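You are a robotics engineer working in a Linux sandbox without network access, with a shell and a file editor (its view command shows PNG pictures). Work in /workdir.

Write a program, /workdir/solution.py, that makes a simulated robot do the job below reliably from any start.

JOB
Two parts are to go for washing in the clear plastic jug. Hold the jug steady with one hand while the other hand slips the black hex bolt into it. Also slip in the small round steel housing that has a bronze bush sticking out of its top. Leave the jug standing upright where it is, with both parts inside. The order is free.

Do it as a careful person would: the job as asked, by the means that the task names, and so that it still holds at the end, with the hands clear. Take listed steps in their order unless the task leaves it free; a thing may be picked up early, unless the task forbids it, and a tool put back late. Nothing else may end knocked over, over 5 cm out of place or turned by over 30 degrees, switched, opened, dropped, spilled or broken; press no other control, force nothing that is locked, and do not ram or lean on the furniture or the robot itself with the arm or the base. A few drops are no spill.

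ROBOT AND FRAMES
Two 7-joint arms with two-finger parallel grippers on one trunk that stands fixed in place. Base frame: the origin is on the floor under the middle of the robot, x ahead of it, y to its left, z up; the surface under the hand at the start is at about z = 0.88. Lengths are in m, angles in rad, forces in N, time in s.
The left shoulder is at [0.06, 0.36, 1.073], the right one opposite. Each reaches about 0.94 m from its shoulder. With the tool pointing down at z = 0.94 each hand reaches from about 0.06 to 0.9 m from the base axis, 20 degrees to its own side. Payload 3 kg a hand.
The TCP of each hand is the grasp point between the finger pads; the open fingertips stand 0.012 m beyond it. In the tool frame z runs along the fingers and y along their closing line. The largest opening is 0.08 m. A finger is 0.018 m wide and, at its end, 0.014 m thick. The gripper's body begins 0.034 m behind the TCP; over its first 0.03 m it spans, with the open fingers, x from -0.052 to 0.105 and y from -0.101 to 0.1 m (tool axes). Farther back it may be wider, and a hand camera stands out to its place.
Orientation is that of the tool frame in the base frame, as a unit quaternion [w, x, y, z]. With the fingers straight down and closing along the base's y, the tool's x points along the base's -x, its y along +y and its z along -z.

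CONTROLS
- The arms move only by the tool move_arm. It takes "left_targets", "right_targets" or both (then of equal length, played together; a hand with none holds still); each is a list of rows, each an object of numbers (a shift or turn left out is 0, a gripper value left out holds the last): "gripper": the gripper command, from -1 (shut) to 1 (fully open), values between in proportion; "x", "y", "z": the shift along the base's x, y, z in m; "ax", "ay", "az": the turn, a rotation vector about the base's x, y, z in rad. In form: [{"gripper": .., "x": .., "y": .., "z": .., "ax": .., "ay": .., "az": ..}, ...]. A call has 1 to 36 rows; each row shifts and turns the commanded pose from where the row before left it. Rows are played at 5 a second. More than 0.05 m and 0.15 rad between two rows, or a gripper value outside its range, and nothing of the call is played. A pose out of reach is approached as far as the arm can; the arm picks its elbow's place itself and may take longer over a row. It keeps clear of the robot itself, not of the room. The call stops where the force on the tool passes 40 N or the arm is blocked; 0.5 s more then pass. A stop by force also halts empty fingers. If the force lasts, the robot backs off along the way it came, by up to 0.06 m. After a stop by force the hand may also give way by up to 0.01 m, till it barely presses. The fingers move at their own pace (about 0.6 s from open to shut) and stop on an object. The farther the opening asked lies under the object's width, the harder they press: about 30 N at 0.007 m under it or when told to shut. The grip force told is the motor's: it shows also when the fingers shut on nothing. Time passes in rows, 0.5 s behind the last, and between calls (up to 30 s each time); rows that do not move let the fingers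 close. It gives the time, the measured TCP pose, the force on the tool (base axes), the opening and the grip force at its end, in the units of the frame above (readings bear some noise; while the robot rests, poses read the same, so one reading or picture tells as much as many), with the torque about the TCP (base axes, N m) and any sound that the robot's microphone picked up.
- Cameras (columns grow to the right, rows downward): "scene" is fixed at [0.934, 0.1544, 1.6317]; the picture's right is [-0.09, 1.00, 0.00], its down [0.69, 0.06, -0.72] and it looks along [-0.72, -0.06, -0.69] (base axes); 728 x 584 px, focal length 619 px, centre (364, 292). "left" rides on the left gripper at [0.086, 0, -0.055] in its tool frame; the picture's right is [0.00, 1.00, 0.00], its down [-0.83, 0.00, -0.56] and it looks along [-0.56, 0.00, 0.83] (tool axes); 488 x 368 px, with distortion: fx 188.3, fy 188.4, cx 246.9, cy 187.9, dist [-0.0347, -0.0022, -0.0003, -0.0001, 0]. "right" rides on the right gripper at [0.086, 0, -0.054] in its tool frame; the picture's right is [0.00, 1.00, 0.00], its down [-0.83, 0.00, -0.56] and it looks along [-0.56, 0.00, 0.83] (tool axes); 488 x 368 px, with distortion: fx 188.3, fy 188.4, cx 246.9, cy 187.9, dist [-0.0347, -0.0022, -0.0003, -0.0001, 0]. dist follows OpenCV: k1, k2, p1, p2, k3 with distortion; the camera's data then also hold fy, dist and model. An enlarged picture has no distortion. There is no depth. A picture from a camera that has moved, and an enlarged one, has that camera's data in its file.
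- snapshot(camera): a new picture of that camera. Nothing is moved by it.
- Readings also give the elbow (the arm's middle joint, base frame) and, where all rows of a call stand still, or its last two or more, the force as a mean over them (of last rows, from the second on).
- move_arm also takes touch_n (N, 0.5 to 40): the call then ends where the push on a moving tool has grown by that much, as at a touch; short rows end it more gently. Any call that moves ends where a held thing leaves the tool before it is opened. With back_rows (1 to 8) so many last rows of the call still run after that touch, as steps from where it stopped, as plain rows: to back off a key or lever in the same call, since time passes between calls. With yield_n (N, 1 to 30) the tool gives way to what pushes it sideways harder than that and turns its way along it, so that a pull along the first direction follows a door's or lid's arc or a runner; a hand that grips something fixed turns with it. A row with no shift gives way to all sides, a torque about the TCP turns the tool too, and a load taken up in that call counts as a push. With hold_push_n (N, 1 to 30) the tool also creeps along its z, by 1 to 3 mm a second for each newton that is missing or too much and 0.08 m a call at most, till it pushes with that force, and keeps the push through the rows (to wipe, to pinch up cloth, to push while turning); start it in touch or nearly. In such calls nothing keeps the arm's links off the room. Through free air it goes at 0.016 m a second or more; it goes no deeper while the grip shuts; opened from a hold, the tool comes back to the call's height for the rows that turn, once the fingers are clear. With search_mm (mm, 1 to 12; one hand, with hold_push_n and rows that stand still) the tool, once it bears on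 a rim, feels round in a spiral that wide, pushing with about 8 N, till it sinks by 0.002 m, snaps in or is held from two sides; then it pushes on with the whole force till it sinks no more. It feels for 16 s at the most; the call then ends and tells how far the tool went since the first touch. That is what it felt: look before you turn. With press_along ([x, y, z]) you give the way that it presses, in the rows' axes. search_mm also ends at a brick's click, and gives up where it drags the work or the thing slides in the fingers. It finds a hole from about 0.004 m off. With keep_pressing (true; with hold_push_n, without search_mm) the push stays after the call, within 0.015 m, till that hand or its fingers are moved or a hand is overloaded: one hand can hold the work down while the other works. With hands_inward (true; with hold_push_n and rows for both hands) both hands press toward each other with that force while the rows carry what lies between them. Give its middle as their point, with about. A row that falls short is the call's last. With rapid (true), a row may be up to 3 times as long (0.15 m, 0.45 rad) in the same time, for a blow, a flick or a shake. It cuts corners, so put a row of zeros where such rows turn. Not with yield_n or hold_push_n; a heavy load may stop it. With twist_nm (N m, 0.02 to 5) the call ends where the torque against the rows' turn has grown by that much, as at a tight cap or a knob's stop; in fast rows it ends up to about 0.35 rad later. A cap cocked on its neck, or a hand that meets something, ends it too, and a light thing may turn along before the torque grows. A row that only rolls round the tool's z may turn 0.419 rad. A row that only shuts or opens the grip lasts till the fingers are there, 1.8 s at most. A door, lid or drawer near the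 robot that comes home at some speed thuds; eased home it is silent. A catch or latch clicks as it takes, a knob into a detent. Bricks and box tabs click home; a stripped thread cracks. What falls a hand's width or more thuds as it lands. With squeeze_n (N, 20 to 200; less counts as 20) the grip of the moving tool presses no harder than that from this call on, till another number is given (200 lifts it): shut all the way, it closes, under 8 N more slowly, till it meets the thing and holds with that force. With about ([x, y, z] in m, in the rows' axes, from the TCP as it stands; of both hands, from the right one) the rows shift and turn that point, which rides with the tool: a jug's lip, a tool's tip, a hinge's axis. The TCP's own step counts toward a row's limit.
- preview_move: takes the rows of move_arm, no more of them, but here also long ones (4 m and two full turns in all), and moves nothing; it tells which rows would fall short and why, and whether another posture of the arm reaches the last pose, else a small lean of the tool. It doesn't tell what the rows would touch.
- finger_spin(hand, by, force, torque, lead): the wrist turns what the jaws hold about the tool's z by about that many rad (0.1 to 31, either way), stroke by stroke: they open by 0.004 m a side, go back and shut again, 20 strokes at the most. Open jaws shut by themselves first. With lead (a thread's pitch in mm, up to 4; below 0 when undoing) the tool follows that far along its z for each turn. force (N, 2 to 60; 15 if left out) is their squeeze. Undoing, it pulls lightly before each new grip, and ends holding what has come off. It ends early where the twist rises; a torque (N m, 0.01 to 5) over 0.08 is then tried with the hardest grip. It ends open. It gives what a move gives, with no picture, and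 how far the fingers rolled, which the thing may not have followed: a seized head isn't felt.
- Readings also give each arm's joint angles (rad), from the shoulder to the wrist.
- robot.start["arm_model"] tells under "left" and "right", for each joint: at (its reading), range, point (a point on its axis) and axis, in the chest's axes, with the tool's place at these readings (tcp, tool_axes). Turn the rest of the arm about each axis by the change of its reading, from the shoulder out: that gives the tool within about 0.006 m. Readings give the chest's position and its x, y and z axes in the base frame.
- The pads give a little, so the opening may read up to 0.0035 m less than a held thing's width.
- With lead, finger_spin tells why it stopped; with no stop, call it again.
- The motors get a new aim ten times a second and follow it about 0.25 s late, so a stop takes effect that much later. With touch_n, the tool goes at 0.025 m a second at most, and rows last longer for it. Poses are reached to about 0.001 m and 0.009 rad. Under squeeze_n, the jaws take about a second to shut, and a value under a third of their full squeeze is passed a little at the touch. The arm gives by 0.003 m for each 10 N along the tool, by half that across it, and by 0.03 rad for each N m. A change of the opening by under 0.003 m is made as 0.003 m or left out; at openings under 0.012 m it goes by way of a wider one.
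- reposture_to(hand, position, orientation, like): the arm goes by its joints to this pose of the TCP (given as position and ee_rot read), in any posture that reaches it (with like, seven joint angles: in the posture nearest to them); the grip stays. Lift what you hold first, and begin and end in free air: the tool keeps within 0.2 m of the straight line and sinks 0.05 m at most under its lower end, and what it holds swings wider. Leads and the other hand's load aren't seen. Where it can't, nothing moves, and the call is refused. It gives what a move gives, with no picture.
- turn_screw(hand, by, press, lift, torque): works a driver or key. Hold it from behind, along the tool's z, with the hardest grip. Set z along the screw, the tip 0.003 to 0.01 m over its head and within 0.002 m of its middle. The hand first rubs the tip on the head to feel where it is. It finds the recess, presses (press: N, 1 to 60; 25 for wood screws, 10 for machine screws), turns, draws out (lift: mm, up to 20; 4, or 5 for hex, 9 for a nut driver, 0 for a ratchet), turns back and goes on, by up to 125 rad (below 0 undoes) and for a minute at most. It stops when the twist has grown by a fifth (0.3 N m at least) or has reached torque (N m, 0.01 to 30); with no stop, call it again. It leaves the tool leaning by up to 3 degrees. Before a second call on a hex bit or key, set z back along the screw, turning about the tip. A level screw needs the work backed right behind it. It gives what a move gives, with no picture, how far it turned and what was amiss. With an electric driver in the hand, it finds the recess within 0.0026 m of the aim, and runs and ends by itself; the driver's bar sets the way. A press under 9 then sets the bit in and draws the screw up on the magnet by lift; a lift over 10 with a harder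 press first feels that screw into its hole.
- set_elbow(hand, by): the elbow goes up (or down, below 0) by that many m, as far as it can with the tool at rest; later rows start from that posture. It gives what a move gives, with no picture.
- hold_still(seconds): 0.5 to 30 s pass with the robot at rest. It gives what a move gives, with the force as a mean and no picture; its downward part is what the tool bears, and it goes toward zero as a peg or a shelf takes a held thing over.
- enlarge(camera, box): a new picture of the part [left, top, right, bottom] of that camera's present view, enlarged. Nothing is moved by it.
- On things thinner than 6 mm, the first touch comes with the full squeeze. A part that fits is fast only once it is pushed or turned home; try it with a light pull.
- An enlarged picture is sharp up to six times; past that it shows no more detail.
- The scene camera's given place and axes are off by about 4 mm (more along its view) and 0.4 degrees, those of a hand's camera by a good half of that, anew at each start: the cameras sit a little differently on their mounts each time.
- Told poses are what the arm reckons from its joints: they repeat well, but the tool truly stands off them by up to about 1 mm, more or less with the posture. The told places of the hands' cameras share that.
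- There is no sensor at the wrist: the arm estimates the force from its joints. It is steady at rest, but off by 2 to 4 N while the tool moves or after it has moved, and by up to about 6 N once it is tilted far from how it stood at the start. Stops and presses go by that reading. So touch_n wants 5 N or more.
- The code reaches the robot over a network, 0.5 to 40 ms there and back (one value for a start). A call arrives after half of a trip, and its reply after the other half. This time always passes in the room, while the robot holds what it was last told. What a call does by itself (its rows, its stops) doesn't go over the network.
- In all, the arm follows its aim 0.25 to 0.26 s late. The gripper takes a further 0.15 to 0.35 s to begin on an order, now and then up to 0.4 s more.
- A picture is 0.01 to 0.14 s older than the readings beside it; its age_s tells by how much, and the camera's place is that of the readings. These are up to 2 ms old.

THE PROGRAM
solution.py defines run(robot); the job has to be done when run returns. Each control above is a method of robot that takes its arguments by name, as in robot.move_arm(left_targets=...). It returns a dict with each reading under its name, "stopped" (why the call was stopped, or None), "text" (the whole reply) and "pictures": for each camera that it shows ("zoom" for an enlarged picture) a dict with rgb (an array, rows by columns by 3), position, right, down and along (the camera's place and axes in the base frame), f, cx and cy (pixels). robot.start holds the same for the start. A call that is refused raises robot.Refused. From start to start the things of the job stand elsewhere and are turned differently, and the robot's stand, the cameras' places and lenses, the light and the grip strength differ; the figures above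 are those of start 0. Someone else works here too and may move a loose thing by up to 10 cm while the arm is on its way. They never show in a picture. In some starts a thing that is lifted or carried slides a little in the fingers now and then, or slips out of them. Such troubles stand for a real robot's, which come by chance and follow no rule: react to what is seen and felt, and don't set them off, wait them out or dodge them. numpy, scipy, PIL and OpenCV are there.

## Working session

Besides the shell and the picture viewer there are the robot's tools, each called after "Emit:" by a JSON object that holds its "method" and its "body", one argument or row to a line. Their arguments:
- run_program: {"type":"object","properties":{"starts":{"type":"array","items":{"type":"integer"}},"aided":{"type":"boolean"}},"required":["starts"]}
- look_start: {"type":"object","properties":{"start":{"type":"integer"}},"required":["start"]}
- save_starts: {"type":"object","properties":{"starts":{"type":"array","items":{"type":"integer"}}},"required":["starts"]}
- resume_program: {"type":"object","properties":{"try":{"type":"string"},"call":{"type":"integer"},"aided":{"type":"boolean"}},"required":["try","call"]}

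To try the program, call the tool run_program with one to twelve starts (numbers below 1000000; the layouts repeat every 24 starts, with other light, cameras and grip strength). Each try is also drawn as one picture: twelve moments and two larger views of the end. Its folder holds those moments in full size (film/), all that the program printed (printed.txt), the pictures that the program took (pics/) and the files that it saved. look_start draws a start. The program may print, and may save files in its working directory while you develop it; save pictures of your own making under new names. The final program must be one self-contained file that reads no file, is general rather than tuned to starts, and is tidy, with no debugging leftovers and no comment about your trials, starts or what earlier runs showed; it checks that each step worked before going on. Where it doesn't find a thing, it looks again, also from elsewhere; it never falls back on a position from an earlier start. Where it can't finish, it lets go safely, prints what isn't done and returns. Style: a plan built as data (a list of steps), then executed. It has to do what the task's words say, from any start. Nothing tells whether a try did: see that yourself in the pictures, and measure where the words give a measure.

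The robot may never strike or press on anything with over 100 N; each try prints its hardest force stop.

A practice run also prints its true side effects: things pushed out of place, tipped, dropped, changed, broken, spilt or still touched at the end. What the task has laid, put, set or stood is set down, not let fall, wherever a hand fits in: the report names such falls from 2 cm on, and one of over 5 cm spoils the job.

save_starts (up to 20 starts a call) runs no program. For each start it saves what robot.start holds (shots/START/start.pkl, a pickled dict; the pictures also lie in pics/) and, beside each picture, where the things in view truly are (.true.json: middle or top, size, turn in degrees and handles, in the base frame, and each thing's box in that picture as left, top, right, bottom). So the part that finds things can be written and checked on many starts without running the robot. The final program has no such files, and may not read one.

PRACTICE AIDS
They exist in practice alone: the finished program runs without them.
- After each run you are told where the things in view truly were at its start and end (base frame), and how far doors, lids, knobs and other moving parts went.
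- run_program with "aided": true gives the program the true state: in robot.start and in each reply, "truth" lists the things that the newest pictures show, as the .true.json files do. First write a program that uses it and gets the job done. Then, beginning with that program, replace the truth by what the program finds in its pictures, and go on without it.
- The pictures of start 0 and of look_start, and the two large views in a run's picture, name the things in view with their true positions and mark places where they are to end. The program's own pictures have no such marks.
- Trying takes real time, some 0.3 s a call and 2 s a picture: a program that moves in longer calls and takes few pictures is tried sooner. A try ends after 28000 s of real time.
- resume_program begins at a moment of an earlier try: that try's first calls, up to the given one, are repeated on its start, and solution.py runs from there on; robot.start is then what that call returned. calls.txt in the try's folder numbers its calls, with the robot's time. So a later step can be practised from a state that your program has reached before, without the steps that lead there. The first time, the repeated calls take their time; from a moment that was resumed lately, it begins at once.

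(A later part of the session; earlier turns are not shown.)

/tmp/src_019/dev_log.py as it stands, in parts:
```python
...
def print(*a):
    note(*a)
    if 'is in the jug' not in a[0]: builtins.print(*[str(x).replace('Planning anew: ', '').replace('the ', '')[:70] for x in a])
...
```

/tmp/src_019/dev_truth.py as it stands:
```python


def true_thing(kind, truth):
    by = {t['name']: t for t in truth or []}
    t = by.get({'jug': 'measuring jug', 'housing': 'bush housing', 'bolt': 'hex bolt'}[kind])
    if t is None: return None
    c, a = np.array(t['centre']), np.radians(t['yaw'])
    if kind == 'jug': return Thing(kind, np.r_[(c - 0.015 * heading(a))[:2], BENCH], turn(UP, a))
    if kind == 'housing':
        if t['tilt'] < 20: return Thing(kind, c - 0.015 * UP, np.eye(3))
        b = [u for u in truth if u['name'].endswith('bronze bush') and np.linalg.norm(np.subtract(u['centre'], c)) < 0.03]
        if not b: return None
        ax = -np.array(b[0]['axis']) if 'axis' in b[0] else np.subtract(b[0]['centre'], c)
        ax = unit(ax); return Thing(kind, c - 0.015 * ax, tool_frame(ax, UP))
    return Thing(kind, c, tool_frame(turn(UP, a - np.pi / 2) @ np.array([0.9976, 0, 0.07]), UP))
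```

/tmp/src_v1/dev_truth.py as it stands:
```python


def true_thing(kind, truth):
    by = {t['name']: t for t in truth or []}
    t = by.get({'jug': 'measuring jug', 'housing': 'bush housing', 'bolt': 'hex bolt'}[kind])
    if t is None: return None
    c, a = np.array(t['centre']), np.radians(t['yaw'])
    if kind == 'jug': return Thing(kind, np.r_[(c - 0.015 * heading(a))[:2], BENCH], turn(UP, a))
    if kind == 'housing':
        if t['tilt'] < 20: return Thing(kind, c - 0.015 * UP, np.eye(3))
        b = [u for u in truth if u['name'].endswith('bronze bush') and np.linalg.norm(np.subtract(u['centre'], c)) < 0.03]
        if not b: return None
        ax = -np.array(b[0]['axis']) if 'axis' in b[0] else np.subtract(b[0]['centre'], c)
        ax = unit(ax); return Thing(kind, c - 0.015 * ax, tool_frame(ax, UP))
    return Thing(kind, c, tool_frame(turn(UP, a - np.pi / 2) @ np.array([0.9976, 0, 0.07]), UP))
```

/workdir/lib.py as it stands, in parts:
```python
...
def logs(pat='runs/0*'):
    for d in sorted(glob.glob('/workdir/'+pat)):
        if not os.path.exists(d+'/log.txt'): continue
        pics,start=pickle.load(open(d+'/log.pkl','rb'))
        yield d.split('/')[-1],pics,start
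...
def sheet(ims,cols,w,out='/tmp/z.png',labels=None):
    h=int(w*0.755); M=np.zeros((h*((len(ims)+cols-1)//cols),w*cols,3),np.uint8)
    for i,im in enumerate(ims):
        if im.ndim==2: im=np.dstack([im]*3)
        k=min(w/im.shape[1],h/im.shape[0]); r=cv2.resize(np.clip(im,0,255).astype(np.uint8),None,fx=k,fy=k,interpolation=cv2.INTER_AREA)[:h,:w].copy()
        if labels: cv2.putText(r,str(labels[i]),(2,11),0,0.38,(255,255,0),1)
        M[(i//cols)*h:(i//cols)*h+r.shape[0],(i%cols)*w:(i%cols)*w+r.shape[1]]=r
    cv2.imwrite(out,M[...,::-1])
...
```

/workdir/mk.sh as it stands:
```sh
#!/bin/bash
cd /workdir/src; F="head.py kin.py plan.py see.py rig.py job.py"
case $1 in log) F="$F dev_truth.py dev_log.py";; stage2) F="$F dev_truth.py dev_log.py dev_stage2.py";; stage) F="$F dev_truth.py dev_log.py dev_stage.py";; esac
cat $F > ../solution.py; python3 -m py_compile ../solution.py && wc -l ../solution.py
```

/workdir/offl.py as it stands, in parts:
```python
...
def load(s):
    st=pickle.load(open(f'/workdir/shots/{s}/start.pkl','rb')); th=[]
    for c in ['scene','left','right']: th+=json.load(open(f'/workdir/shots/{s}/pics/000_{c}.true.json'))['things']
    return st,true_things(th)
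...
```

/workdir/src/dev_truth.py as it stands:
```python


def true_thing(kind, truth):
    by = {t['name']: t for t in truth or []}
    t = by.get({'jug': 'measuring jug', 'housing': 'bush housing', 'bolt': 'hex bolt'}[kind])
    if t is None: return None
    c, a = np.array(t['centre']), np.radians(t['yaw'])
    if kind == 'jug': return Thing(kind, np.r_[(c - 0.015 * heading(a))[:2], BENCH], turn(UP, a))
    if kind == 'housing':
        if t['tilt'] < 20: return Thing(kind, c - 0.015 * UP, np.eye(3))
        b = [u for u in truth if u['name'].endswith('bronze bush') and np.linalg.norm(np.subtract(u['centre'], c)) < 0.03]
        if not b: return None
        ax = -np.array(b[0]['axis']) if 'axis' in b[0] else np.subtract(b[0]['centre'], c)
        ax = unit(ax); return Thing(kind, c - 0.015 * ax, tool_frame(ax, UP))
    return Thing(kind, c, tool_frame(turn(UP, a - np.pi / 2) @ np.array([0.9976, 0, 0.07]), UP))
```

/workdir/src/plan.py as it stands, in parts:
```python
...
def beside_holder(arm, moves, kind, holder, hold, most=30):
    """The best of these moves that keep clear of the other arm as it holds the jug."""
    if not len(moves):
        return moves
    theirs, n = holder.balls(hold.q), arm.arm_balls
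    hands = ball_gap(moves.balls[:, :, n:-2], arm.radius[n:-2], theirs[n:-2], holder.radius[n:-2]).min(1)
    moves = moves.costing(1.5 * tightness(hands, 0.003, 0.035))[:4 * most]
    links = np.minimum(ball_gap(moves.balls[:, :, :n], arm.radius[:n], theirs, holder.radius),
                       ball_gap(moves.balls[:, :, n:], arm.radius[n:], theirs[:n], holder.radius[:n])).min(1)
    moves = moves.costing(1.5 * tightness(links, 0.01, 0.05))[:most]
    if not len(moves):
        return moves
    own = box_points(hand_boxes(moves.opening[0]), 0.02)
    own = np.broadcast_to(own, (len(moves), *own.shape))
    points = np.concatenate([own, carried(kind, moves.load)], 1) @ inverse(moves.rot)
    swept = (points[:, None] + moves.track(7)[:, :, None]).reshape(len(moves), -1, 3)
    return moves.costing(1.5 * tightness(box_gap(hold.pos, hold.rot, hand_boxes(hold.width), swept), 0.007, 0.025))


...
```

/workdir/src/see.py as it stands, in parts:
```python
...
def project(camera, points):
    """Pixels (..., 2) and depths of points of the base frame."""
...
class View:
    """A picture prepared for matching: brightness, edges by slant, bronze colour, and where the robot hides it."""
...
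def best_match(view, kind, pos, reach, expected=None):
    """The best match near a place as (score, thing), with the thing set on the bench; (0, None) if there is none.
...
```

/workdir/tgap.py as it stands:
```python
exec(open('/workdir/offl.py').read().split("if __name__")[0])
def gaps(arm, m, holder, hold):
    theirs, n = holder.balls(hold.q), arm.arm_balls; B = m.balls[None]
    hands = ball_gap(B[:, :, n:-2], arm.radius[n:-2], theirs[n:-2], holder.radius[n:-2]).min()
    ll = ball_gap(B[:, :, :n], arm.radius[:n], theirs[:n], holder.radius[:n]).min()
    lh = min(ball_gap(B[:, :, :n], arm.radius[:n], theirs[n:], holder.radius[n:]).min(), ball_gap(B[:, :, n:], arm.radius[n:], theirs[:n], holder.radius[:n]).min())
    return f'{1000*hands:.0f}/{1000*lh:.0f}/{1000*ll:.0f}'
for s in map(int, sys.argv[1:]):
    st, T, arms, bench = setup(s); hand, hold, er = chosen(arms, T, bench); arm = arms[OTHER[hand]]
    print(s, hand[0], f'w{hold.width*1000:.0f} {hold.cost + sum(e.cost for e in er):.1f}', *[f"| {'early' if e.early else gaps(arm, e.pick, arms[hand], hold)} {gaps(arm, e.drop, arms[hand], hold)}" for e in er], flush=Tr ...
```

Emit:
{"method": "resume_program", "body": {
  "try": "039_start154",
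  "call": 30
}}

```text
start 154: the program ran to its end; ended at 59 s after 4 calls; force stops 0; side effects: jug is still touched; picture: runs/040_start154/film.png
truly, at the start (base frame, m): measuring jug middle [0.749, -0.186, 0.952], turned -160.0 degrees; hex bolt middle [0.662, 0.002, 0.888], turned 89.0 degrees; bush housing middle [0.506, 0.026, 0.895], turned -111.0 degrees; left bronze bush middle [0.506, 0.026, 0.913], slid to 0.0 (shut 0.0, open 0.016); lock washer middle [0.615, 0.103, 0.883], turned -142.0 degrees; lock washer middle [0.617, 0.133, 0.883], turned 178.0 degrees; lock washer middle [0.614, 0.069, 0.883], turned 75.0 degrees; lock washer middle [0.617, 0.161, 0.883], turned 147.0 degrees; lock washer middle [0.614, 0.037, 0.883], turned 22.0 degrees; lock washer middle [0.612, 0.007, 0.883], turned -35.0 degrees; scouring sponge middle [0.65, -0.325, 0.896]
truly, at the end (base frame, m): measuring jug middle [0.75, -0.186, 0.953], turned -159.0 degrees; hex bolt middle [0.662, 0.002, 0.888], turned 89.0 degrees; bush housing middle [0.506, 0.026, 0.895], turned -111.0 degrees; left bronze bush middle [0.506, 0.026, 0.913], slid to 0.0 (shut 0.0, open 0.016); lock washer middle [0.614, 0.037, 0.883], turned 22.0 degrees; lock washer middle [0.612, 0.007, 0.883], turned -35.0 degrees; lock washer middle [0.614, 0.069, 0.883], turned 75.0 degrees; lock washer middle [0.615, 0.103, 0.883], turned -142.0 degrees; lock washer middle [0.617, 0.133, 0.883], turned 178.0 degrees; scouring sponge middle [0.65, -0.325, 0.896]; lock washer middle [0.617, 0.161, 0.883], turned 147.0 degrees; retaining ring middle [0.796, 0.046, 0.881], turned 90.0 degrees; oil brush middle [0.52, -0.412, 0.884], turned -98.0 degrees; red shop rag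 middle [0.682, -0.497, 0.883], its own corners [[0.754, -0.586, 0.883], [0.77, -0.429, 0.883], [0.614, -0.412, 0.886], [0.598, -0.568, 0.883]], 100% lying open; back-up plate middle [0.772, 0.239, 0.887], turned 90.0 degrees; long shaft key middle [0.624, 0.348, 0.893], turned 89.0 degrees
truly, parts that move: left bronze bush slides from 0 (shut) to 16 (open) mm: 0 at the start, 0 to 0 on the way, 0 at the end; degreaser spray trigger turns from 0 (shut) to 20 (open) degrees: -0 at the start, -0 to -0 on the way, -0 at the end
{'text': 'every row is in reach'}
None t: 57.7 left_position: [0.6747, -0.2151, 0.9919] left_ee_rot: [-0.11, 0.844, 0.196, 0.486] left_force: [-1.7, 1.0, 0.3] left_wrist_torque: [0.12, 0.01, 0.14] left_gripper_width: 0.022 left_grip_force: 17.7 left_joint angles: [0.956, 1.105, -0.056, 0.763, -1.04 [0.5318, 0.0397, 0.9604] [0.7, 2.8, 0.6] [-1.7, 1.0, 0.3] [-0.113, 0.754, 1.028, 1.632, -0.55, 1.388, 0.52] [0.956, 1.105, -0.056, 0.763, -1.049, 1.251, -1.401]
{'text': 'every row is in reach'}
None t: 59.1 left_position: [0.6747, -0.215, 0.9919] left_ee_rot: [-0.11, 0.844, 0.197, 0.486] left_force: [-1.9, 1.8, 0.0] left_wrist_torque: [0.0, 0.0, 0.02] left_gripper_width: 0.022 left_grip_force: 17.4 left_joint angles: [0.956, 1.107, -0.056, 0.761, -1.047,  [0.5321, 0.0397, 0.9149] [2.3, 2.0, 0.0] [-1.9, 1.8, 0.0] [-0.164, 0.911, 1.112, 1.648, -0.719, 1.375, 0.604] [0.956, 1.107, -0.056, 0.761, -1.047, 1.253, -1.401]
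```

```bash
cd /workdir && cat > solution.py <<'E'
def run(robot):
    for rows in ([{"z": -0.045 / 4, "x": -0.0115 / 4, "y": -0.006 / 4}] * 4, [{"z": -0.045 / 4, "x": -0.0115 / 4, "y": -0.006 / 4}] * 4):
        print(robot.preview_move(right_targets=rows)['text'][:300])
        r = robot.move_arm(right_targets=rows)
        print(r["stopped"], r["text"][:150].replace("\n", " "), "...", r["text"][-200:].replace("\n", " "), r["right_position"], r["right_force"], r["left_force"], r["right_joint angles"], r["left_joint angles"])
E
```

```text
(no output)
```

Emit:
{"method": "resume_program", "body": {
  "try": "039_start154",
  "call": 30
}}

```text
start 154: the program ran to its end; ended at 59 s after 4 calls; force stops 0; side effects: jug is still touched; picture: runs/041_start154/film.png
truly, at the start (base frame, m): measuring jug middle [0.749, -0.186, 0.952], turned -160.0 degrees; hex bolt middle [0.662, 0.002, 0.888], turned 89.0 degrees; bush housing middle [0.506, 0.026, 0.895], turned -111.0 degrees; left bronze bush middle [0.506, 0.026, 0.913], slid to 0.0 (shut 0.0, open 0.016); lock washer middle [0.615, 0.103, 0.883], turned -142.0 degrees; lock washer middle [0.617, 0.133, 0.883], turned 178.0 degrees; lock washer middle [0.614, 0.069, 0.883], turned 75.0 degrees; lock washer middle [0.617, 0.161, 0.883], turned 147.0 degrees; lock washer middle [0.614, 0.037, 0.883], turned 22.0 degrees; lock washer middle [0.612, 0.007, 0.883], turned -35.0 degrees; scouring sponge middle [0.65, -0.325, 0.896]
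truly, at the end (base frame, m): measuring jug middle [0.75, -0.187, 0.953], turned -159.0 degrees; hex bolt middle [0.662, 0.002, 0.888], turned 89.0 degrees; bush housing middle [0.506, 0.026, 0.895], turned -111.0 degrees; left bronze bush middle [0.506, 0.026, 0.913], slid to 0.0 (shut 0.0, open 0.016); lock washer middle [0.614, 0.037, 0.883], turned 22.0 degrees; lock washer middle [0.612, 0.007, 0.883], turned -35.0 degrees; lock washer middle [0.614, 0.069, 0.883], turned 75.0 degrees; lock washer middle [0.615, 0.103, 0.883], turned -142.0 degrees; scouring sponge middle [0.65, -0.325, 0.896]; lock washer middle [0.617, 0.133, 0.883], turned 178.0 degrees; lock washer middle [0.617, 0.161, 0.883], turned 147.0 degrees; retaining ring middle [0.796, 0.046, 0.881], turned 90.0 degrees; red shop rag middle [0.682, -0.497, 0.883], its own corners [[0.754, -0.586, 0.883], [0.77, -0.429, 0.883], [0.614, -0.412, 0.886], [0.598, -0.568, 0.883]], 100% lying open; back-up plate middle [0.772, 0.239, 0.887], turned 90.0 degrees; long shaft key middle [0.624, 0.348, 0.893], turned 89.0 degrees; check scale middle [0.962, -0.43, 0.914], turned 90.0 degrees
truly, parts that move: left bronze bush slides from 0 (shut) to 16 (open) mm: 0 at the start, 0 to 0 on the way, 0 at the end
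every row is in reach
None t: 58.2 left_position: [0.6747, -0.2151, 0.9919] left_ee_rot: [-0.11, 0.845, 0.196, 0.485] left_force: [-2.3, 0.6, 0.3] left_wrist_torque: [0.08, 0.08 ... bow: [0.339, -0.354, 1.2431] right joints allow a turn about the tool's z of: [0.175, -0.873] chest position: [-0.0001, -0.0001, 1.0731] chest axes: [[1.0, 0.0, 0.0], [0.0, 1.0, 0.0], [0.0, 0.0, 1.0]] [0.5202, 0.0337, 0.9606] [0.3, 0.7, -0.6] [-2.3, 0.6, 0.3] [-0.265, 0.927, 1.276, 1.674, -0.761, 1.478, 0.654] [0.956, 1.105, -0.054, 0.763, -1.047, 1.251, -1.401]
right hand would fall short: row 1, 2, 3, 4 (row 1: the arm would meet the other arm; short by 0.01 m and 0.0 rad; no clear posture reaches the last pose from here; it does with the tool turned by [0.07, 0.244, -0.052] rad about the base axes)
None t: 58.9 left_position: [0.6747, -0.2151, 0.9919] left_ee_rot: [-0.11, 0.844, 0.196, 0.486] left_force: [-1.8, 0.4, 0.3] left_wrist_torque: [0.09, 0.01 ... ; short by 0.01 m and 0.0 rad) right joints allow a turn about the tool's z of: [0.0, -0.873] chest position: [-0.0001, -0.0001, 1.0731] chest axes: [[1.0, 0.0, 0.0], [0.0, 1.0, 0.0], [0.0, 0.0, 1.0]] [0.5204, 0.0332, 0.959] [-0.5, 0.3, -1.0] [-1.8, 0.4, 0.3] [-0.265, 0.929, 1.274, 1.674, -0.761, 1.477, 0.654] [0.956, 1.105, -0.056, 0.763, -1.049, 1.251, -1.401]
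```

```bash
cd /workdir && sed -i 's/tightness(links, 0.01, 0.05)/tightness(links, 0.025, 0.055)/' src/plan.py && (OMP_NUM_THREADS=1 python3 tgap.py $(seq 0 11) > a.txt & OMP_NUM_THREADS=1 python3 tgap.py $(seq 12 23) > b.txt; wait); cat a.txt b.txt; sed -n '62,82p' runs/038_start153/calls.txt | awk '{printf "%s:%s:%s ", $1,$2,substr($4,1,4)}'; echo; echo; sed -n '14,184p' runs/038_start163/calls.txt | awk '{printf "%s:%s ", $1,substr($4,1,1)}'
```

```text
0 l w22 3.1 | 114/38/59 36/76/154 | 185/96/141 42/74/151
1 r w22 6.1 | 184/195/208 32/53/96 | 44/54/71 32/57/95
2 l w22 5.6 | 46/48/59 30/60/83 | early 27/59/73
3 r w3 8.0 | 238/237/297 22/55/104 | 73/51/143 28/64/129
4 r w22 3.1 | 137/107/117 35/54/64 | 126/42/73 40/55/56
5 r w22 2.2 | 41/51/106 27/47/122 | 122/130/189 42/61/122
6 r w22 8.1 | 322/306/308 20/55/77 | 115/152/205 36/65/107
7 l w22 8.4 | early 30/47/112 | early 44/59/109
8 r w3 6.9 | 315/297/362 21/53/112 | 90/99/135 37/69/140
9 r w22 6.1 | 238/220/230 30/50/55 | 105/47/60 25/74/50
10 r w22 6.7 | 110/125/162 32/53/96 | 35/51/81 29/55/91
11 r w3 6.5 | 334/343/368 22/57/109 | 158/169/229 35/84/135
12 l w22 8.9 | early 31/47/105 | early 43/58/93
13 l w22 8.6 | early 32/47/93 | early 39/54/78
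14 l w22 4.8 | 63/78/55 37/74/123 | early 42/75/128
15 r w3 6.8 | 366/373/362 32/76/126 | 179/190/251 34/81/130
16 r w22 6.4 | 212/206/190 17/51/75 | 110/112/156 40/58/103
17 r w22 3.6 | 74/54/73 41/65/60 | 110/51/74 45/60/57
18 l w22 9.1 | early 29/47/113 | early 41/48/109
19 l w22 6.9 | early 31/47/103 | 81/59/86 41/73/134
20 r w22 4.1 | 236/251/282 32/67/64 | 35/46/89 34/55/58
21 r w3 6.4 | 233/245/295 24/59/112 | 69/83/110 33/73/118
22 r w22 5.5 | 142/166/205 31/48/48 | early 35/55/72
23 l w3 14.1 | early 19/43/103 | early 32/73/140
62:105.7:enla 63:107.1:move 64:110.0:move 65:111.3:move 66:112.6:move 67:112.6:enla 68:114.7:repo 69:116.5:repo 70:118.5:repo 71:120.5:repo 72:122.0:move 73:122.0:enla 74:124.4:move 75:125.7:move 76:125.7:enla 77:127.1:move 78:129.8:move 79:131.5:move 80:132.5:hold 81:132.5:snap 82:132.9:snap 

14:r 15:r 16:r 17:m 18:e 19:m 20:m 21:e 22:m 23:m 24:m 25:h 26:m 27:m 28:m 29:m 30:h 31:s 32:s 33:s 34:e 35:e 36:e 37:e 38:e 39:e 40:r 41:r 42:m 43:e 44:m 45:m 46:e 47:m 48:m 49:m 50:r 51:h 52:r 53:r 54:m 55:m 56:m 57:m 58:h 59:s 60:s 61:s 62:e 63:e 64:e 65:e 66:e 67:e 68:r 69:r 70:m 71:e 72:m 73:m 74:e 75:m 76:m 77:m 78:r 79:r 80:h 81:m 82:h 83:s 84:s 85:s 86:e 87:e 88:e 89:e 90:r 91:r 92:m 93:e 94:r 95:r 96:r 97:r 98:m 99:e 100:m 101:m 102:m 103:r 104:m 105:e 106:m 107:m 108:e 109:m 110:m 111:m 112:r 113:h 114:r 115:m 116:m 117:m 118:m 119:h 120:s 121:s 122:s 123:e 124:e 125:e 126:e 127:e 128:e 129:e 130:e 131:r 132:m 133:e 134:m 135:m 136:e 137:m 138:m 139:m 140:r 141:r 142:r 143:r 144:r 145:e 146:e 147:m 148:m 149:m 150:m 151:e 152:r 153:r 154:r 155:m 156:e 157:m 158:m 159:e 160:m 161:m 162:m 163:r 164:r 165:r 166:r 167:r 168:r 169:r 170:e 171:e 172:m 173:m 174:m 175:m 176:e 177:r 178:m 179:m 180:r 181:r 182:r 183:r 184:e 
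```

```bash
cd /workdir && grep -H -B3 "passed its limit" runs/01[5-9]*/log.txt runs/0[23]*/log.txt | grep -E "\] (slip_in|pick|take|hold|release|stand)|passed its" | sed -E 's/runs\///; s/\/log.txt//; s/the force on the tool passed its limit//; s/\(the readings.*measured one//' | cut -c1-230; cat > tmiss.py <<'E'
exec(open('/workdir/lib.py').read())
from PIL import Image
ims=[];labs=[]
for n in ['089_zoom','093_zoom','100_left','116_zoom','120_zoom']:
    f=f'runs/038_start153/pics/{n}'; d=json.load(open(f+'.json')); p={k:(np.array(v) if isinstance(v,list) else v) for k,v in d.items()}; p['rgb']=np.array(Image.open(f+'.png').convert('RGB'))
    pos=np.array([0.612,0.052,BENCH]); q=p
    if 'zoom' in n:
        k=min(1,project(p,pos)[1]/p['f']*1000/0.8); q=dict(p,rgb=cv2.resize(p['rgb'],None,fx=k,fy=k,interpolation=cv2.INTER_AREA),f=p['f']*k,cx=p['cx']*k,cy=p['cy']*k)
    sc,t=best_match(View(q,[]),'bolt',pos,0.035); lab=f'{n} {sc:.2f} {t.pos[:2].round(3)} {t.rot[:2,2].round(2)}'
    print(lab); ims.append(p['rgb']); labs.append(lab)
sheet(ims,5,280,labels=labs)
E
python3 tmiss.py
```

```text
016_start41-[155s c74] slip_in left
016_start41:      ! move_arm call 83 stopped in row 2 (right hand):  at 40 N  heard: thud
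020_start49-[171s c100] take left housing pos[0.398 0.09  0.924] z[-0.47 -0.47 -0.74] w0.068 c1.1
020_start49-[178s c103] slip_in left
020_start49:      ! move_arm call 112 stopped in row 2 (right hand):  at 40 N  heard: thud
028_start147-[94s c50] slip_in left
028_start147:      ! move_arm call 59 stopped in row 2 (right hand):  at 40 N  False {'left': ([0.6585, -0.045, 1.0391], 0.0589, [-0.2, -1.6, 1.0]), 'right': ([0.5916, -0.0557, 1.0301], 0.003, [-0.1, -1.1, -0.5])}
089_zoom 0.54 [0.624 0.058] [ 1.   -0.05]
093_zoom 0.50 [0.616 0.059] [ 0.99 -0.1 ]
100_left 0.58 [0.609 0.057] [1.   0.05]
116_zoom 0.61 [0.606 0.051] [ 1.   -0.02]
120_zoom 0.64 [0.606 0.051] [0.99 0.08]
```

View /tmp/z.png

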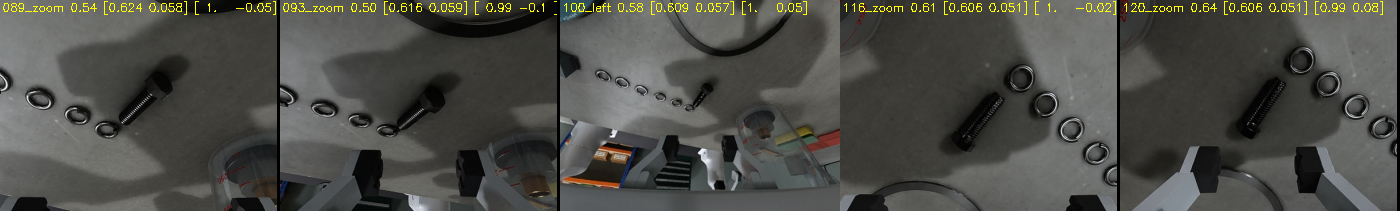

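```bash
cd /workdir && ./mk.sh && diff good_038.txt solution.py; cp solution.py cand_042.txt
```

```text
1794 ../solution.py
603c603
<     moves = moves.costing(1.5 * tightness(links, 0.01, 0.05))[:most]
---
>     moves = moves.costing(1.5 * tightness(links, 0.025, 0.055))[:most]
```

Emit:
{"method": "run_program", "body": {
  "starts": [164,165,166,167,168,169,170,178]
}}

```text
start 164: the program ran to its end; ended at 116 s after 73 calls; force stops 0; side effects: none; picture: runs/042_start164/film.png
truly, at the start (base frame, m): measuring jug middle [0.513, -0.172, 0.952], turned -4.0 degrees; hex bolt middle [0.612, 0.002, 0.888], turned 89.0 degrees; bush housing middle [0.477, 0.225, 0.895], turned -30.0 degrees; left bronze bush middle [0.477, 0.225, 0.913], slid to 0.0 (shut 0.0, open 0.016); lock washer middle [0.567, 0.162, 0.883], turned 147.0 degrees; lock washer middle [0.567, 0.134, 0.883], turned 178.0 degrees; back-up plate middle [0.722, 0.239, 0.887], turned 90.0 degrees; long shaft key middle [0.574, 0.348, 0.893], turned 89.0 degrees; lock washer middle [0.565, 0.103, 0.883], turned -142.0 degrees; lock washer middle [0.564, 0.069, 0.883], turned 75.0 degrees; lock washer middle [0.564, 0.037, 0.883], turned 22.0 degrees; scouring sponge middle [0.6, -0.325, 0.896]; lock washer middle [0.562, 0.008, 0.883], turned -35.0 degrees; retaining ring middle [0.746, 0.046, 0.881], turned 90.0 degrees; flanged taper bushing middle [0.728, 0.45, 0.919], turned 90.0 degrees
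truly, at the end (base frame, m): measuring jug middle [0.513, -0.171, 0.952], turned -3.0 degrees; hex bolt middle [0.498, -0.203, 0.899], turned -130.0 degrees; bush housing middle [0.5, -0.169, 0.899], turned -75.0 degrees; scouring sponge middle [0.6, -0.325, 0.896]; lock washer middle [0.567, 0.162, 0.883], turned 147.0 degrees; lock washer middle [0.567, 0.134, 0.883], turned 178.0 degrees; left bronze bush middle [0.5, -0.169, 0.917], slid to 0.0 (shut 0.0, open 0.016); lock washer middle [0.565, 0.103, 0.883], turned -142.0 degrees; lock washer middle [0.564, 0.069, 0.883], turned 75.0 degrees; lock washer middle [0.564, 0.037, 0.883], turned 22.0 degrees; lock washer middle [0.562, 0.008, 0.883], turned -35.0 degrees; back-up plate middle [0.722, 0.239, 0.887], turned 90.0 degrees; long shaft key middle [0.574, 0.348, 0.893], turned 89.0 degrees; retaining ring middle [0.746, 0.046, 0.881], turned 90.0 degrees; oil brush middle [0.47, -0.412, 0.884], turned -98.0 degrees; red shop rag middle [0.632, -0.497, 0.883], its own corners [[0.705, -0.586, 0.883], [0.72, -0.429, 0.883], [0.564, -0.411, 0.886], [0.548, -0.567, 0.883]], 100% lying open
truly, parts that move: left bronze bush slides from 0 (shut) to 16 (open) mm: 0 at the start, 0 to 0 on the way, 0 at the end
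The housing is in the jug.
The bolt is in the jug.

start 165: the program ran to its end; ended at 106 s after 69 calls; force stops 0; side effects: none; picture: runs/042_start165/film.png
truly, at the start (base frame, m): measuring jug middle [0.45, -0.122, 0.952], turned 102.0 degrees; hex bolt middle [0.562, 0.052, 0.888], turned 89.0 degrees; bush housing middle [0.413, 0.191, 0.895], turned -7.0 degrees; scouring sponge middle [0.55, -0.275, 0.896]; left bronze bush middle [0.413, 0.191, 0.913], slid to 0.0 (shut 0.0, open 0.016); oil brush middle [0.42, -0.362, 0.884], turned -98.0 degrees; lock washer middle [0.517, 0.184, 0.883], turned 178.0 degrees; lock washer middle [0.514, 0.153, 0.883], turned -142.0 degrees
truly, at the end (base frame, m): measuring jug middle [0.45, -0.122, 0.952], turned 102.0 degrees; hex bolt middle [0.448, -0.132, 0.936], turned 44.0 degrees; bush housing middle [0.448, -0.128, 0.899], turned -37.0 degrees; scouring sponge middle [0.55, -0.275, 0.896]; lock washer middle [0.514, 0.153, 0.883], turned -142.0 degrees; lock washer middle [0.514, 0.119, 0.883], turned 75.0 degrees; lock washer middle [0.517, 0.184, 0.883], turned 178.0 degrees; lock washer middle [0.514, 0.087, 0.883], turned 22.0 degrees; lock washer middle [0.517, 0.212, 0.883], turned 147.0 degrees; lock washer middle [0.512, 0.057, 0.883], turned -35.0 degrees; left bronze bush middle [0.448, -0.128, 0.917], slid to 0.0 (shut 0.0, open 0.016); check scale middle [0.863, -0.38, 0.914], turned 90.0 degrees; red shop rag middle [0.582, -0.447, 0.883], its own corners [[0.655, -0.536, 0.883], [0.67, -0.379, 0.883], [0.514, -0.361, 0.886], [0.498, -0.517, 0.883]], 100% lying open; retaining ring middle [0.696, 0.096, 0.881], turned 90.0 degrees; back-up plate middle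 [0.672, 0.289, 0.887], turned 90.0 degrees; long shaft key middle [0.524, 0.398, 0.893], turned 89.0 degrees
truly, parts that move: left bronze bush slides from 0 (shut) to 16 (open) mm: 0 at the start, 0 to 0 on the way, 0 at the end
The housing is in the jug.
The bolt is in the jug.

start 166: the program ran to its end; ended at 147 s after 90 calls; force stops 0; side effects: none; picture: runs/042_start166/film.png
truly, at the start (base frame, m): measuring jug middle [0.523, -0.119, 0.952], turned 5.0 degrees; hex bolt middle [0.612, 0.002, 0.888], turned 89.0 degrees; bush housing middle [0.454, 0.089, 0.895], turned 37.0 degrees; scouring sponge middle [0.6, -0.325, 0.896]; back-up plate middle [0.722, 0.239, 0.887], turned 90.0 degrees; long shaft key middle [0.574, 0.348, 0.893], turned 89.0 degrees; oil brush middle [0.47, -0.412, 0.884], turned -98.0 degrees; lock washer middle [0.567, 0.161, 0.883], turned 147.0 degrees; lock washer middle [0.567, 0.133, 0.883], turned 178.0 degrees; lock washer middle [0.565, 0.103, 0.883], turned -142.0 degrees; red shop rag middle [0.632, -0.497, 0.883], its own corners [[0.704, -0.586, 0.883], [0.72, -0.429, 0.883], [0.564, -0.412, 0.886], [0.548, -0.568, 0.883]], 100% lying open; flanged taper bushing middle [0.728, 0.45, 0.919], turned 90.0 degrees; left bronze bush middle [0.454, 0.089, 0.913], slid to 0.0 (shut 0.0, open 0.016); lock washer middle [0.564, 0.069, 0.883], turned 75.0 degrees
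truly, at the end (base frame, m): measuring jug middle [0.523, -0.118, 0.952], turned 6.0 degrees; hex bolt middle [0.482, -0.141, 0.898], turned 152.0 degrees; bush housing middle [0.513, -0.122, 0.899], turned 52.0 degrees; left bronze bush middle [0.513, -0.122, 0.917], slid to 0.0 (shut 0.0, open 0.016); lock washer middle [0.567, 0.161, 0.883], turned 147.0 degrees; lock washer middle [0.567, 0.133, 0.883], turned 178.0 degrees; lock washer middle [0.565, 0.103, 0.883], turned -142.0 degrees; lock washer middle [0.564, 0.069, 0.883], turned 75.0 degrees; lock washer middle [0.564, 0.037, 0.883], turned 22.0 degrees; scouring sponge middle [0.6, -0.325, 0.896]; lock washer middle [0.562, 0.007, 0.883], turned -35.0 degrees; long shaft key middle [0.574, 0.348, 0.893], turned 89.0 degrees; retaining ring middle [0.746, 0.046, 0.881], turned 90.0 degrees; back-up plate middle [0.722, 0.239, 0.887], turned 90.0 degrees
truly, parts that move: left bronze bush slides from 0 (shut) to 16 (open) mm: 0 at the start, 0 to 0 on the way, 0 at the end
Planning anew: the left hand was stopped on its way.
The housing is in the jug.
The bolt is in the jug.

start 167: the program ran to its end; ended at 166 s after 101 calls; force stops 0; side effects: none; picture: runs/042_start167/film.png
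truly, at the start (base frame, m): measuring jug middle [0.79, -0.221, 0.952], turned -5.0 degrees; hex bolt middle [0.612, 0.002, 0.888], turned 89.0 degrees; bush housing middle [0.402, 0.096, 0.895], turned -37.0 degrees; left bronze bush middle [0.402, 0.096, 0.913], slid to 0.0 (shut 0.0, open 0.016); scouring sponge middle [0.6, -0.325, 0.896]
truly, at the end (base frame, m): measuring jug middle [0.789, -0.222, 0.952], turned -5.0 degrees; hex bolt middle [0.776, -0.182, 0.91], turned -24.0 degrees; bush housing middle [0.779, -0.229, 0.899], turned -97.0 degrees; red shop rag middle [0.632, -0.497, 0.883], its own corners [[0.704, -0.586, 0.883], [0.72, -0.429, 0.883], [0.564, -0.412, 0.886], [0.548, -0.568, 0.883]], 100% lying open; lock washer middle [0.564, 0.037, 0.883], turned 22.0 degrees; lock washer middle [0.564, 0.069, 0.883], turned 75.0 degrees; scouring sponge middle [0.6, -0.325, 0.896]; lock washer middle [0.562, 0.007, 0.883], turned -35.0 degrees; lock washer middle [0.565, 0.103, 0.883], turned -142.0 degrees; retaining ring middle [0.746, 0.046, 0.881], turned 90.0 degrees; lock washer middle [0.567, 0.133, 0.883], turned 178.0 degrees; lock washer middle [0.567, 0.161, 0.883], turned 147.0 degrees; oil brush middle [0.47, -0.412, 0.884], turned -98.0 degrees; oil pot middle [0.46, -0.59, 0.917], turned 90.0 degrees; back-up plate middle [0.722, 0.239, 0.887], turned 90.0 degrees; ink pad middle [0.77, -0.63, 0.888], turned 180.0 degrees
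truly, parts that move: left bronze bush slides from 0 (shut) to 16 (open) mm: 0 at the start, 0 to 0 on the way, 0 at the end; scale tare key slides from 0 (shut) to 2 (open) mm: -0 at the start, -0 to -0 on the way, -0 at the end; scale power key slides from 0 (shut) to 2 (open) mm: -0 at the start, -0 to -0 on the way, -0 at the end; degreaser spray trigger turns from 0 (shut) to 20 (open) degrees: -0 at the start, -0 to -0 on the way, -0 at the end
The housing is in the jug.
The bolt is in the jug.

start 168: the program ran to its end; ended at 107 s after 69 calls; force stops 0; side effects: none; picture: runs/042_start168/film.png
truly, at the start (base frame, m): measuring jug middle [0.415, 0.005, 0.952], turned -175.0 degrees; hex bolt middle [0.562, 0.102, 0.888], turned 89.0 degrees; bush housing middle [0.371, 0.277, 0.895], turned -12.0 degrees; scouring sponge middle [0.55, -0.225, 0.896]; long shaft key middle [0.524, 0.448, 0.893], turned 89.0 degrees; lock washer middle [0.512, 0.107, 0.883], turned -35.0 degrees; lock washer middle [0.514, 0.137, 0.883], turned 22.0 degrees; back-up plate middle [0.672, 0.339, 0.887], turned 90.0 degrees; lock washer middle [0.514, 0.169, 0.883], turned 75.0 degrees; lock washer middle [0.517, 0.261, 0.883], turned 147.0 degrees; flanged taper bushing middle [0.678, 0.55, 0.919], turned 90.0 degrees; left bronze bush middle [0.371, 0.277, 0.913], slid to 0.0 (shut 0.0, open 0.016); lock washer middle [0.517, 0.233, 0.883], turned 178.0 degrees; retaining ring middle [0.696, 0.146, 0.881], turned 90.0 degrees; lock washer middle [0.515, 0.203, 0.883], turned -142.0 degrees
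truly, at the end (base frame, m): measuring jug middle [0.415, 0.004, 0.952], turned -175.0 degrees; hex bolt middle [0.425, 0.007, 0.936], turned 75.0 degrees; bush housing middle [0.432, 0.009, 0.899], turned 48.0 degrees; scouring sponge middle [0.55, -0.225, 0.896]; lock washer middle [0.517, 0.261, 0.883], turned 147.0 degrees; lock washer middle [0.517, 0.233, 0.883], turned 178.0 degrees; lock washer middle [0.515, 0.203, 0.883], turned -142.0 degrees; left bronze bush middle [0.432, 0.009, 0.917], slid to 0.0 (shut 0.0, open 0.016); lock washer middle [0.514, 0.169, 0.883], turned 75.0 degrees; lock washer middle [0.514, 0.137, 0.883], turned 22.0 degrees; lock washer middle [0.512, 0.107, 0.883], turned -35.0 degrees; oil brush middle [0.42, -0.312, 0.884], turned -98.0 degrees; long shaft key middle [0.524, 0.448, 0.893], turned 89.0 degrees; back-up plate middle [0.672, 0.339, 0.887], turned 90.0 degrees; retaining ring middle [0.696, 0.146, 0.881], turned 90.0 degrees; red shop rag middle [0.582, -0.397, 0.883], its own corners [[0.654, -0.486, 0.883], [0.67, -0.329, 0.883], [0.514, -0.312, 0.886], [0.498, -0.468, 0.883]], 100% lying open
truly, parts that move: left bronze bush slides from 0 (shut) to 16 (open) mm: 0 at the start, 0 to 0 on the way, 0 at the end
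The housing is in the jug.
The bolt is in the jug.

start 169: the program ran to its end; ended at 158 s after 111 calls; force stops 0; side effects: none; picture: runs/042_start169/film.png
truly, at the start (base frame, m): measuring jug middle [0.767, -0.138, 0.952], turned -160.0 degrees; hex bolt middle [0.562, 0.052, 0.888], turned 89.0 degrees; bush housing middle [0.408, 0.183, 0.895], turned 135.0 degrees; scouring sponge middle [0.55, -0.275, 0.896]; oil brush middle [0.42, -0.362, 0.884], turned -98.0 degrees; lock washer middle [0.512, 0.057, 0.883], turned -35.0 degrees; lock washer middle [0.517, 0.211, 0.883], turned 147.0 degrees; left bronze bush middle [0.408, 0.183, 0.913], slid to 0.0 (shut 0.0, open 0.016)
truly, at the end (base frame, m): measuring jug middle [0.768, -0.137, 0.952], turned -160.0 degrees; hex bolt middle [0.793, -0.153, 0.933], turned 78.0 degrees; bush housing middle [0.785, -0.137, 0.899], turned -135.0 degrees; scouring sponge middle [0.55, -0.275, 0.896]; retaining ring middle [0.696, 0.096, 0.881], turned 90.0 degrees; red shop rag middle [0.582, -0.447, 0.883], its own corners [[0.654, -0.536, 0.883], [0.67, -0.379, 0.883], [0.514, -0.362, 0.886], [0.498, -0.518, 0.883]], 100% lying open; lock washer middle [0.512, 0.057, 0.883], turned -35.0 degrees; lock washer middle [0.514, 0.087, 0.883], turned 22.0 degrees; oil brush middle [0.42, -0.362, 0.884], turned -98.0 degrees; lock washer middle [0.514, 0.119, 0.883], turned 75.0 degrees; lock washer middle [0.515, 0.153, 0.883], turned -142.0 degrees; left bronze bush middle [0.785, -0.137, 0.917], slid to 0.0 (shut 0.0, open 0.016); lock washer middle [0.517, 0.183, 0.883], turned 178.0 degrees; oil pot middle [0.41, -0.54, 0.917], turned 90.0 degrees; lock washer middle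 [0.517, 0.211, 0.883], turned 147.0 degrees; back-up plate middle [0.672, 0.289, 0.887], turned 90.0 degrees
truly, parts that move: left bronze bush slides from 0 (shut) to 16 (open) mm: 0 at the start, 0 to 0 on the way, 0 at the end; scale tare key slides from 0 (shut) to 2 (open) mm: -0 at the start, -0 to -0 on the way, -0 at the end; scale power key slides from 0 (shut) to 2 (open) mm: -0 at the start, -0 to -0 on the way, -0 at the end
Planning anew: the left hand missed the bolt.
The housing is in the jug.
The bolt is in the jug.

start 170: the program ran to its end; ended at 214 s after 130 calls; force stops 0; side effects: none; picture: runs/042_start170/film.png
truly, at the start (base frame, m): measuring jug middle [0.719, -0.045, 0.952], turned -180.0 degrees; hex bolt middle [0.562, 0.052, 0.888], turned 89.0 degrees; bush housing middle [0.421, -0.103, 0.895], turned 100.0 degrees; scouring sponge middle [0.55, -0.275, 0.896]; oil brush middle [0.42, -0.362, 0.884], turned -98.0 degrees; left bronze bush middle [0.421, -0.103, 0.913], slid to 0.0 (shut 0.0, open 0.016); red shop rag middle [0.582, -0.447, 0.883], its own corners [[0.654, -0.536, 0.883], [0.67, -0.379, 0.883], [0.514, -0.362, 0.886], [0.498, -0.518, 0.883]], 100% lying open; oil pot middle [0.41, -0.54, 0.917], turned 90.0 degrees
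truly, at the end (base frame, m): measuring jug middle [0.72, -0.046, 0.952], turned -179.0 degrees; hex bolt middle [0.739, -0.053, 0.936], turned 45.0 degrees; bush housing middle [0.74, -0.052, 0.899], turned 120.0 degrees; lock washer middle [0.515, 0.153, 0.883], turned -142.0 degrees; lock washer middle [0.517, 0.183, 0.883], turned 178.0 degrees; lock washer middle [0.514, 0.119, 0.883], turned 75.0 degrees; scouring sponge middle [0.55, -0.275, 0.896]; lock washer middle [0.517, 0.211, 0.883], turned 147.0 degrees; lock washer middle [0.514, 0.087, 0.883], turned 22.0 degrees; lock washer middle [0.512, 0.057, 0.883], turned -35.0 degrees; red shop rag middle [0.582, -0.447, 0.883], its own corners [[0.654, -0.536, 0.883], [0.67, -0.379, 0.883], [0.514, -0.362, 0.886], [0.498, -0.518, 0.883]], 100% lying open; retaining ring middle [0.696, 0.096, 0.881], turned 90.0 degrees; check scale middle [0.862, -0.38, 0.914], turned 90.0 degrees; back-up plate middle [0.672, 0.289, 0.887], turned 90.0 degrees; oil brush middle [0.42, -0.362, 0.884], turned -98.0 degrees; ink pad middle [0.72, -0.58, 0.888], turned 180.0 degrees
truly, parts that move: left bronze bush slides from 0 (shut) to 16 (open) mm: 0 at the start, 0 to 0 on the way, 0 at the end
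Planning anew: the housing is not where it was.
Planning anew: the housing is not where it was.
Planning anew: the housing has slipped in the right hand.
The housing is in the jug.
The bolt is in the jug.

start 178: the program ran to its end; ended at 109 s after 71 calls; force stops 0; side effects: none; picture: runs/042_start178/film.png
truly, at the start (base frame, m): measuring jug middle [0.749, -0.186, 0.952], turned -160.0 degrees; hex bolt middle [0.662, 0.002, 0.888], turned 89.0 degrees; bush housing middle [0.506, 0.026, 0.895], turned -111.0 degrees; lock washer middle [0.617, 0.161, 0.883], turned 147.0 degrees; lock washer middle [0.617, 0.133, 0.883], turned 178.0 degrees; lock washer middle [0.615, 0.103, 0.883], turned -142.0 degrees; scouring sponge middle [0.65, -0.325, 0.896]; left bronze bush middle [0.506, 0.026, 0.913], slid to 0.0 (shut 0.0, open 0.016); lock washer middle [0.614, 0.069, 0.883], turned 75.0 degrees; long shaft key middle [0.624, 0.348, 0.893], turned 89.0 degrees; oil brush middle [0.52, -0.412, 0.884], turned -98.0 degrees; lock washer middle [0.614, 0.037, 0.883], turned 22.0 degrees; back-up plate middle [0.772, 0.239, 0.887], turned 90.0 degrees; lock washer middle [0.612, 0.007, 0.883], turned -35.0 degrees
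truly, at the end (base frame, m): measuring jug middle [0.749, -0.185, 0.952], turned -159.0 degrees; hex bolt middle [0.763, -0.209, 0.952], turned 9.0 degrees; bush housing middle [0.76, -0.183, 0.899], turned -81.0 degrees; scouring sponge middle [0.65, -0.325, 0.896]; lock washer middle [0.614, 0.037, 0.883], turned 22.0 degrees; lock washer middle [0.614, 0.069, 0.883], turned 75.0 degrees; lock washer middle [0.612, 0.007, 0.883], turned -35.0 degrees; lock washer middle [0.615, 0.103, 0.883], turned -142.0 degrees; oil brush middle [0.52, -0.412, 0.884], turned -98.0 degrees; lock washer middle [0.617, 0.133, 0.883], turned 178.0 degrees; lock washer middle [0.617, 0.161, 0.883], turned 147.0 degrees; retaining ring middle [0.796, 0.046, 0.881], turned 90.0 degrees; red shop rag middle [0.682, -0.497, 0.883], its own corners [[0.754, -0.586, 0.883], [0.77, -0.429, 0.883], [0.614, -0.412, 0.886], [0.598, -0.568, 0.883]], 100% lying open; oil pot middle [0.51, -0.59, 0.917], turned 90.0 degrees; left bronze bush middle [0.76, -0.183, 0.917], slid to 0.0 (shut 0.0, open 0.016); back-up plate middle [0.772, 0.239, 0.887], turned 90.0 degrees
truly, parts that move: left bronze bush slides from 0 (shut) to 16 (open) mm: 0 at the start, 0 to 0 on the way, 0 at the end
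The housing is in the jug.
The bolt is in the jug.
```

```bash
cd /workdir && cp solution.py good_042.txt && python3 -c "
from PIL import Image
a=Image.open('runs/042_start178/film.png').crop((60,600,1230,1000)); a.save('/tmp/z.png')"
```

```text
(no output)
```

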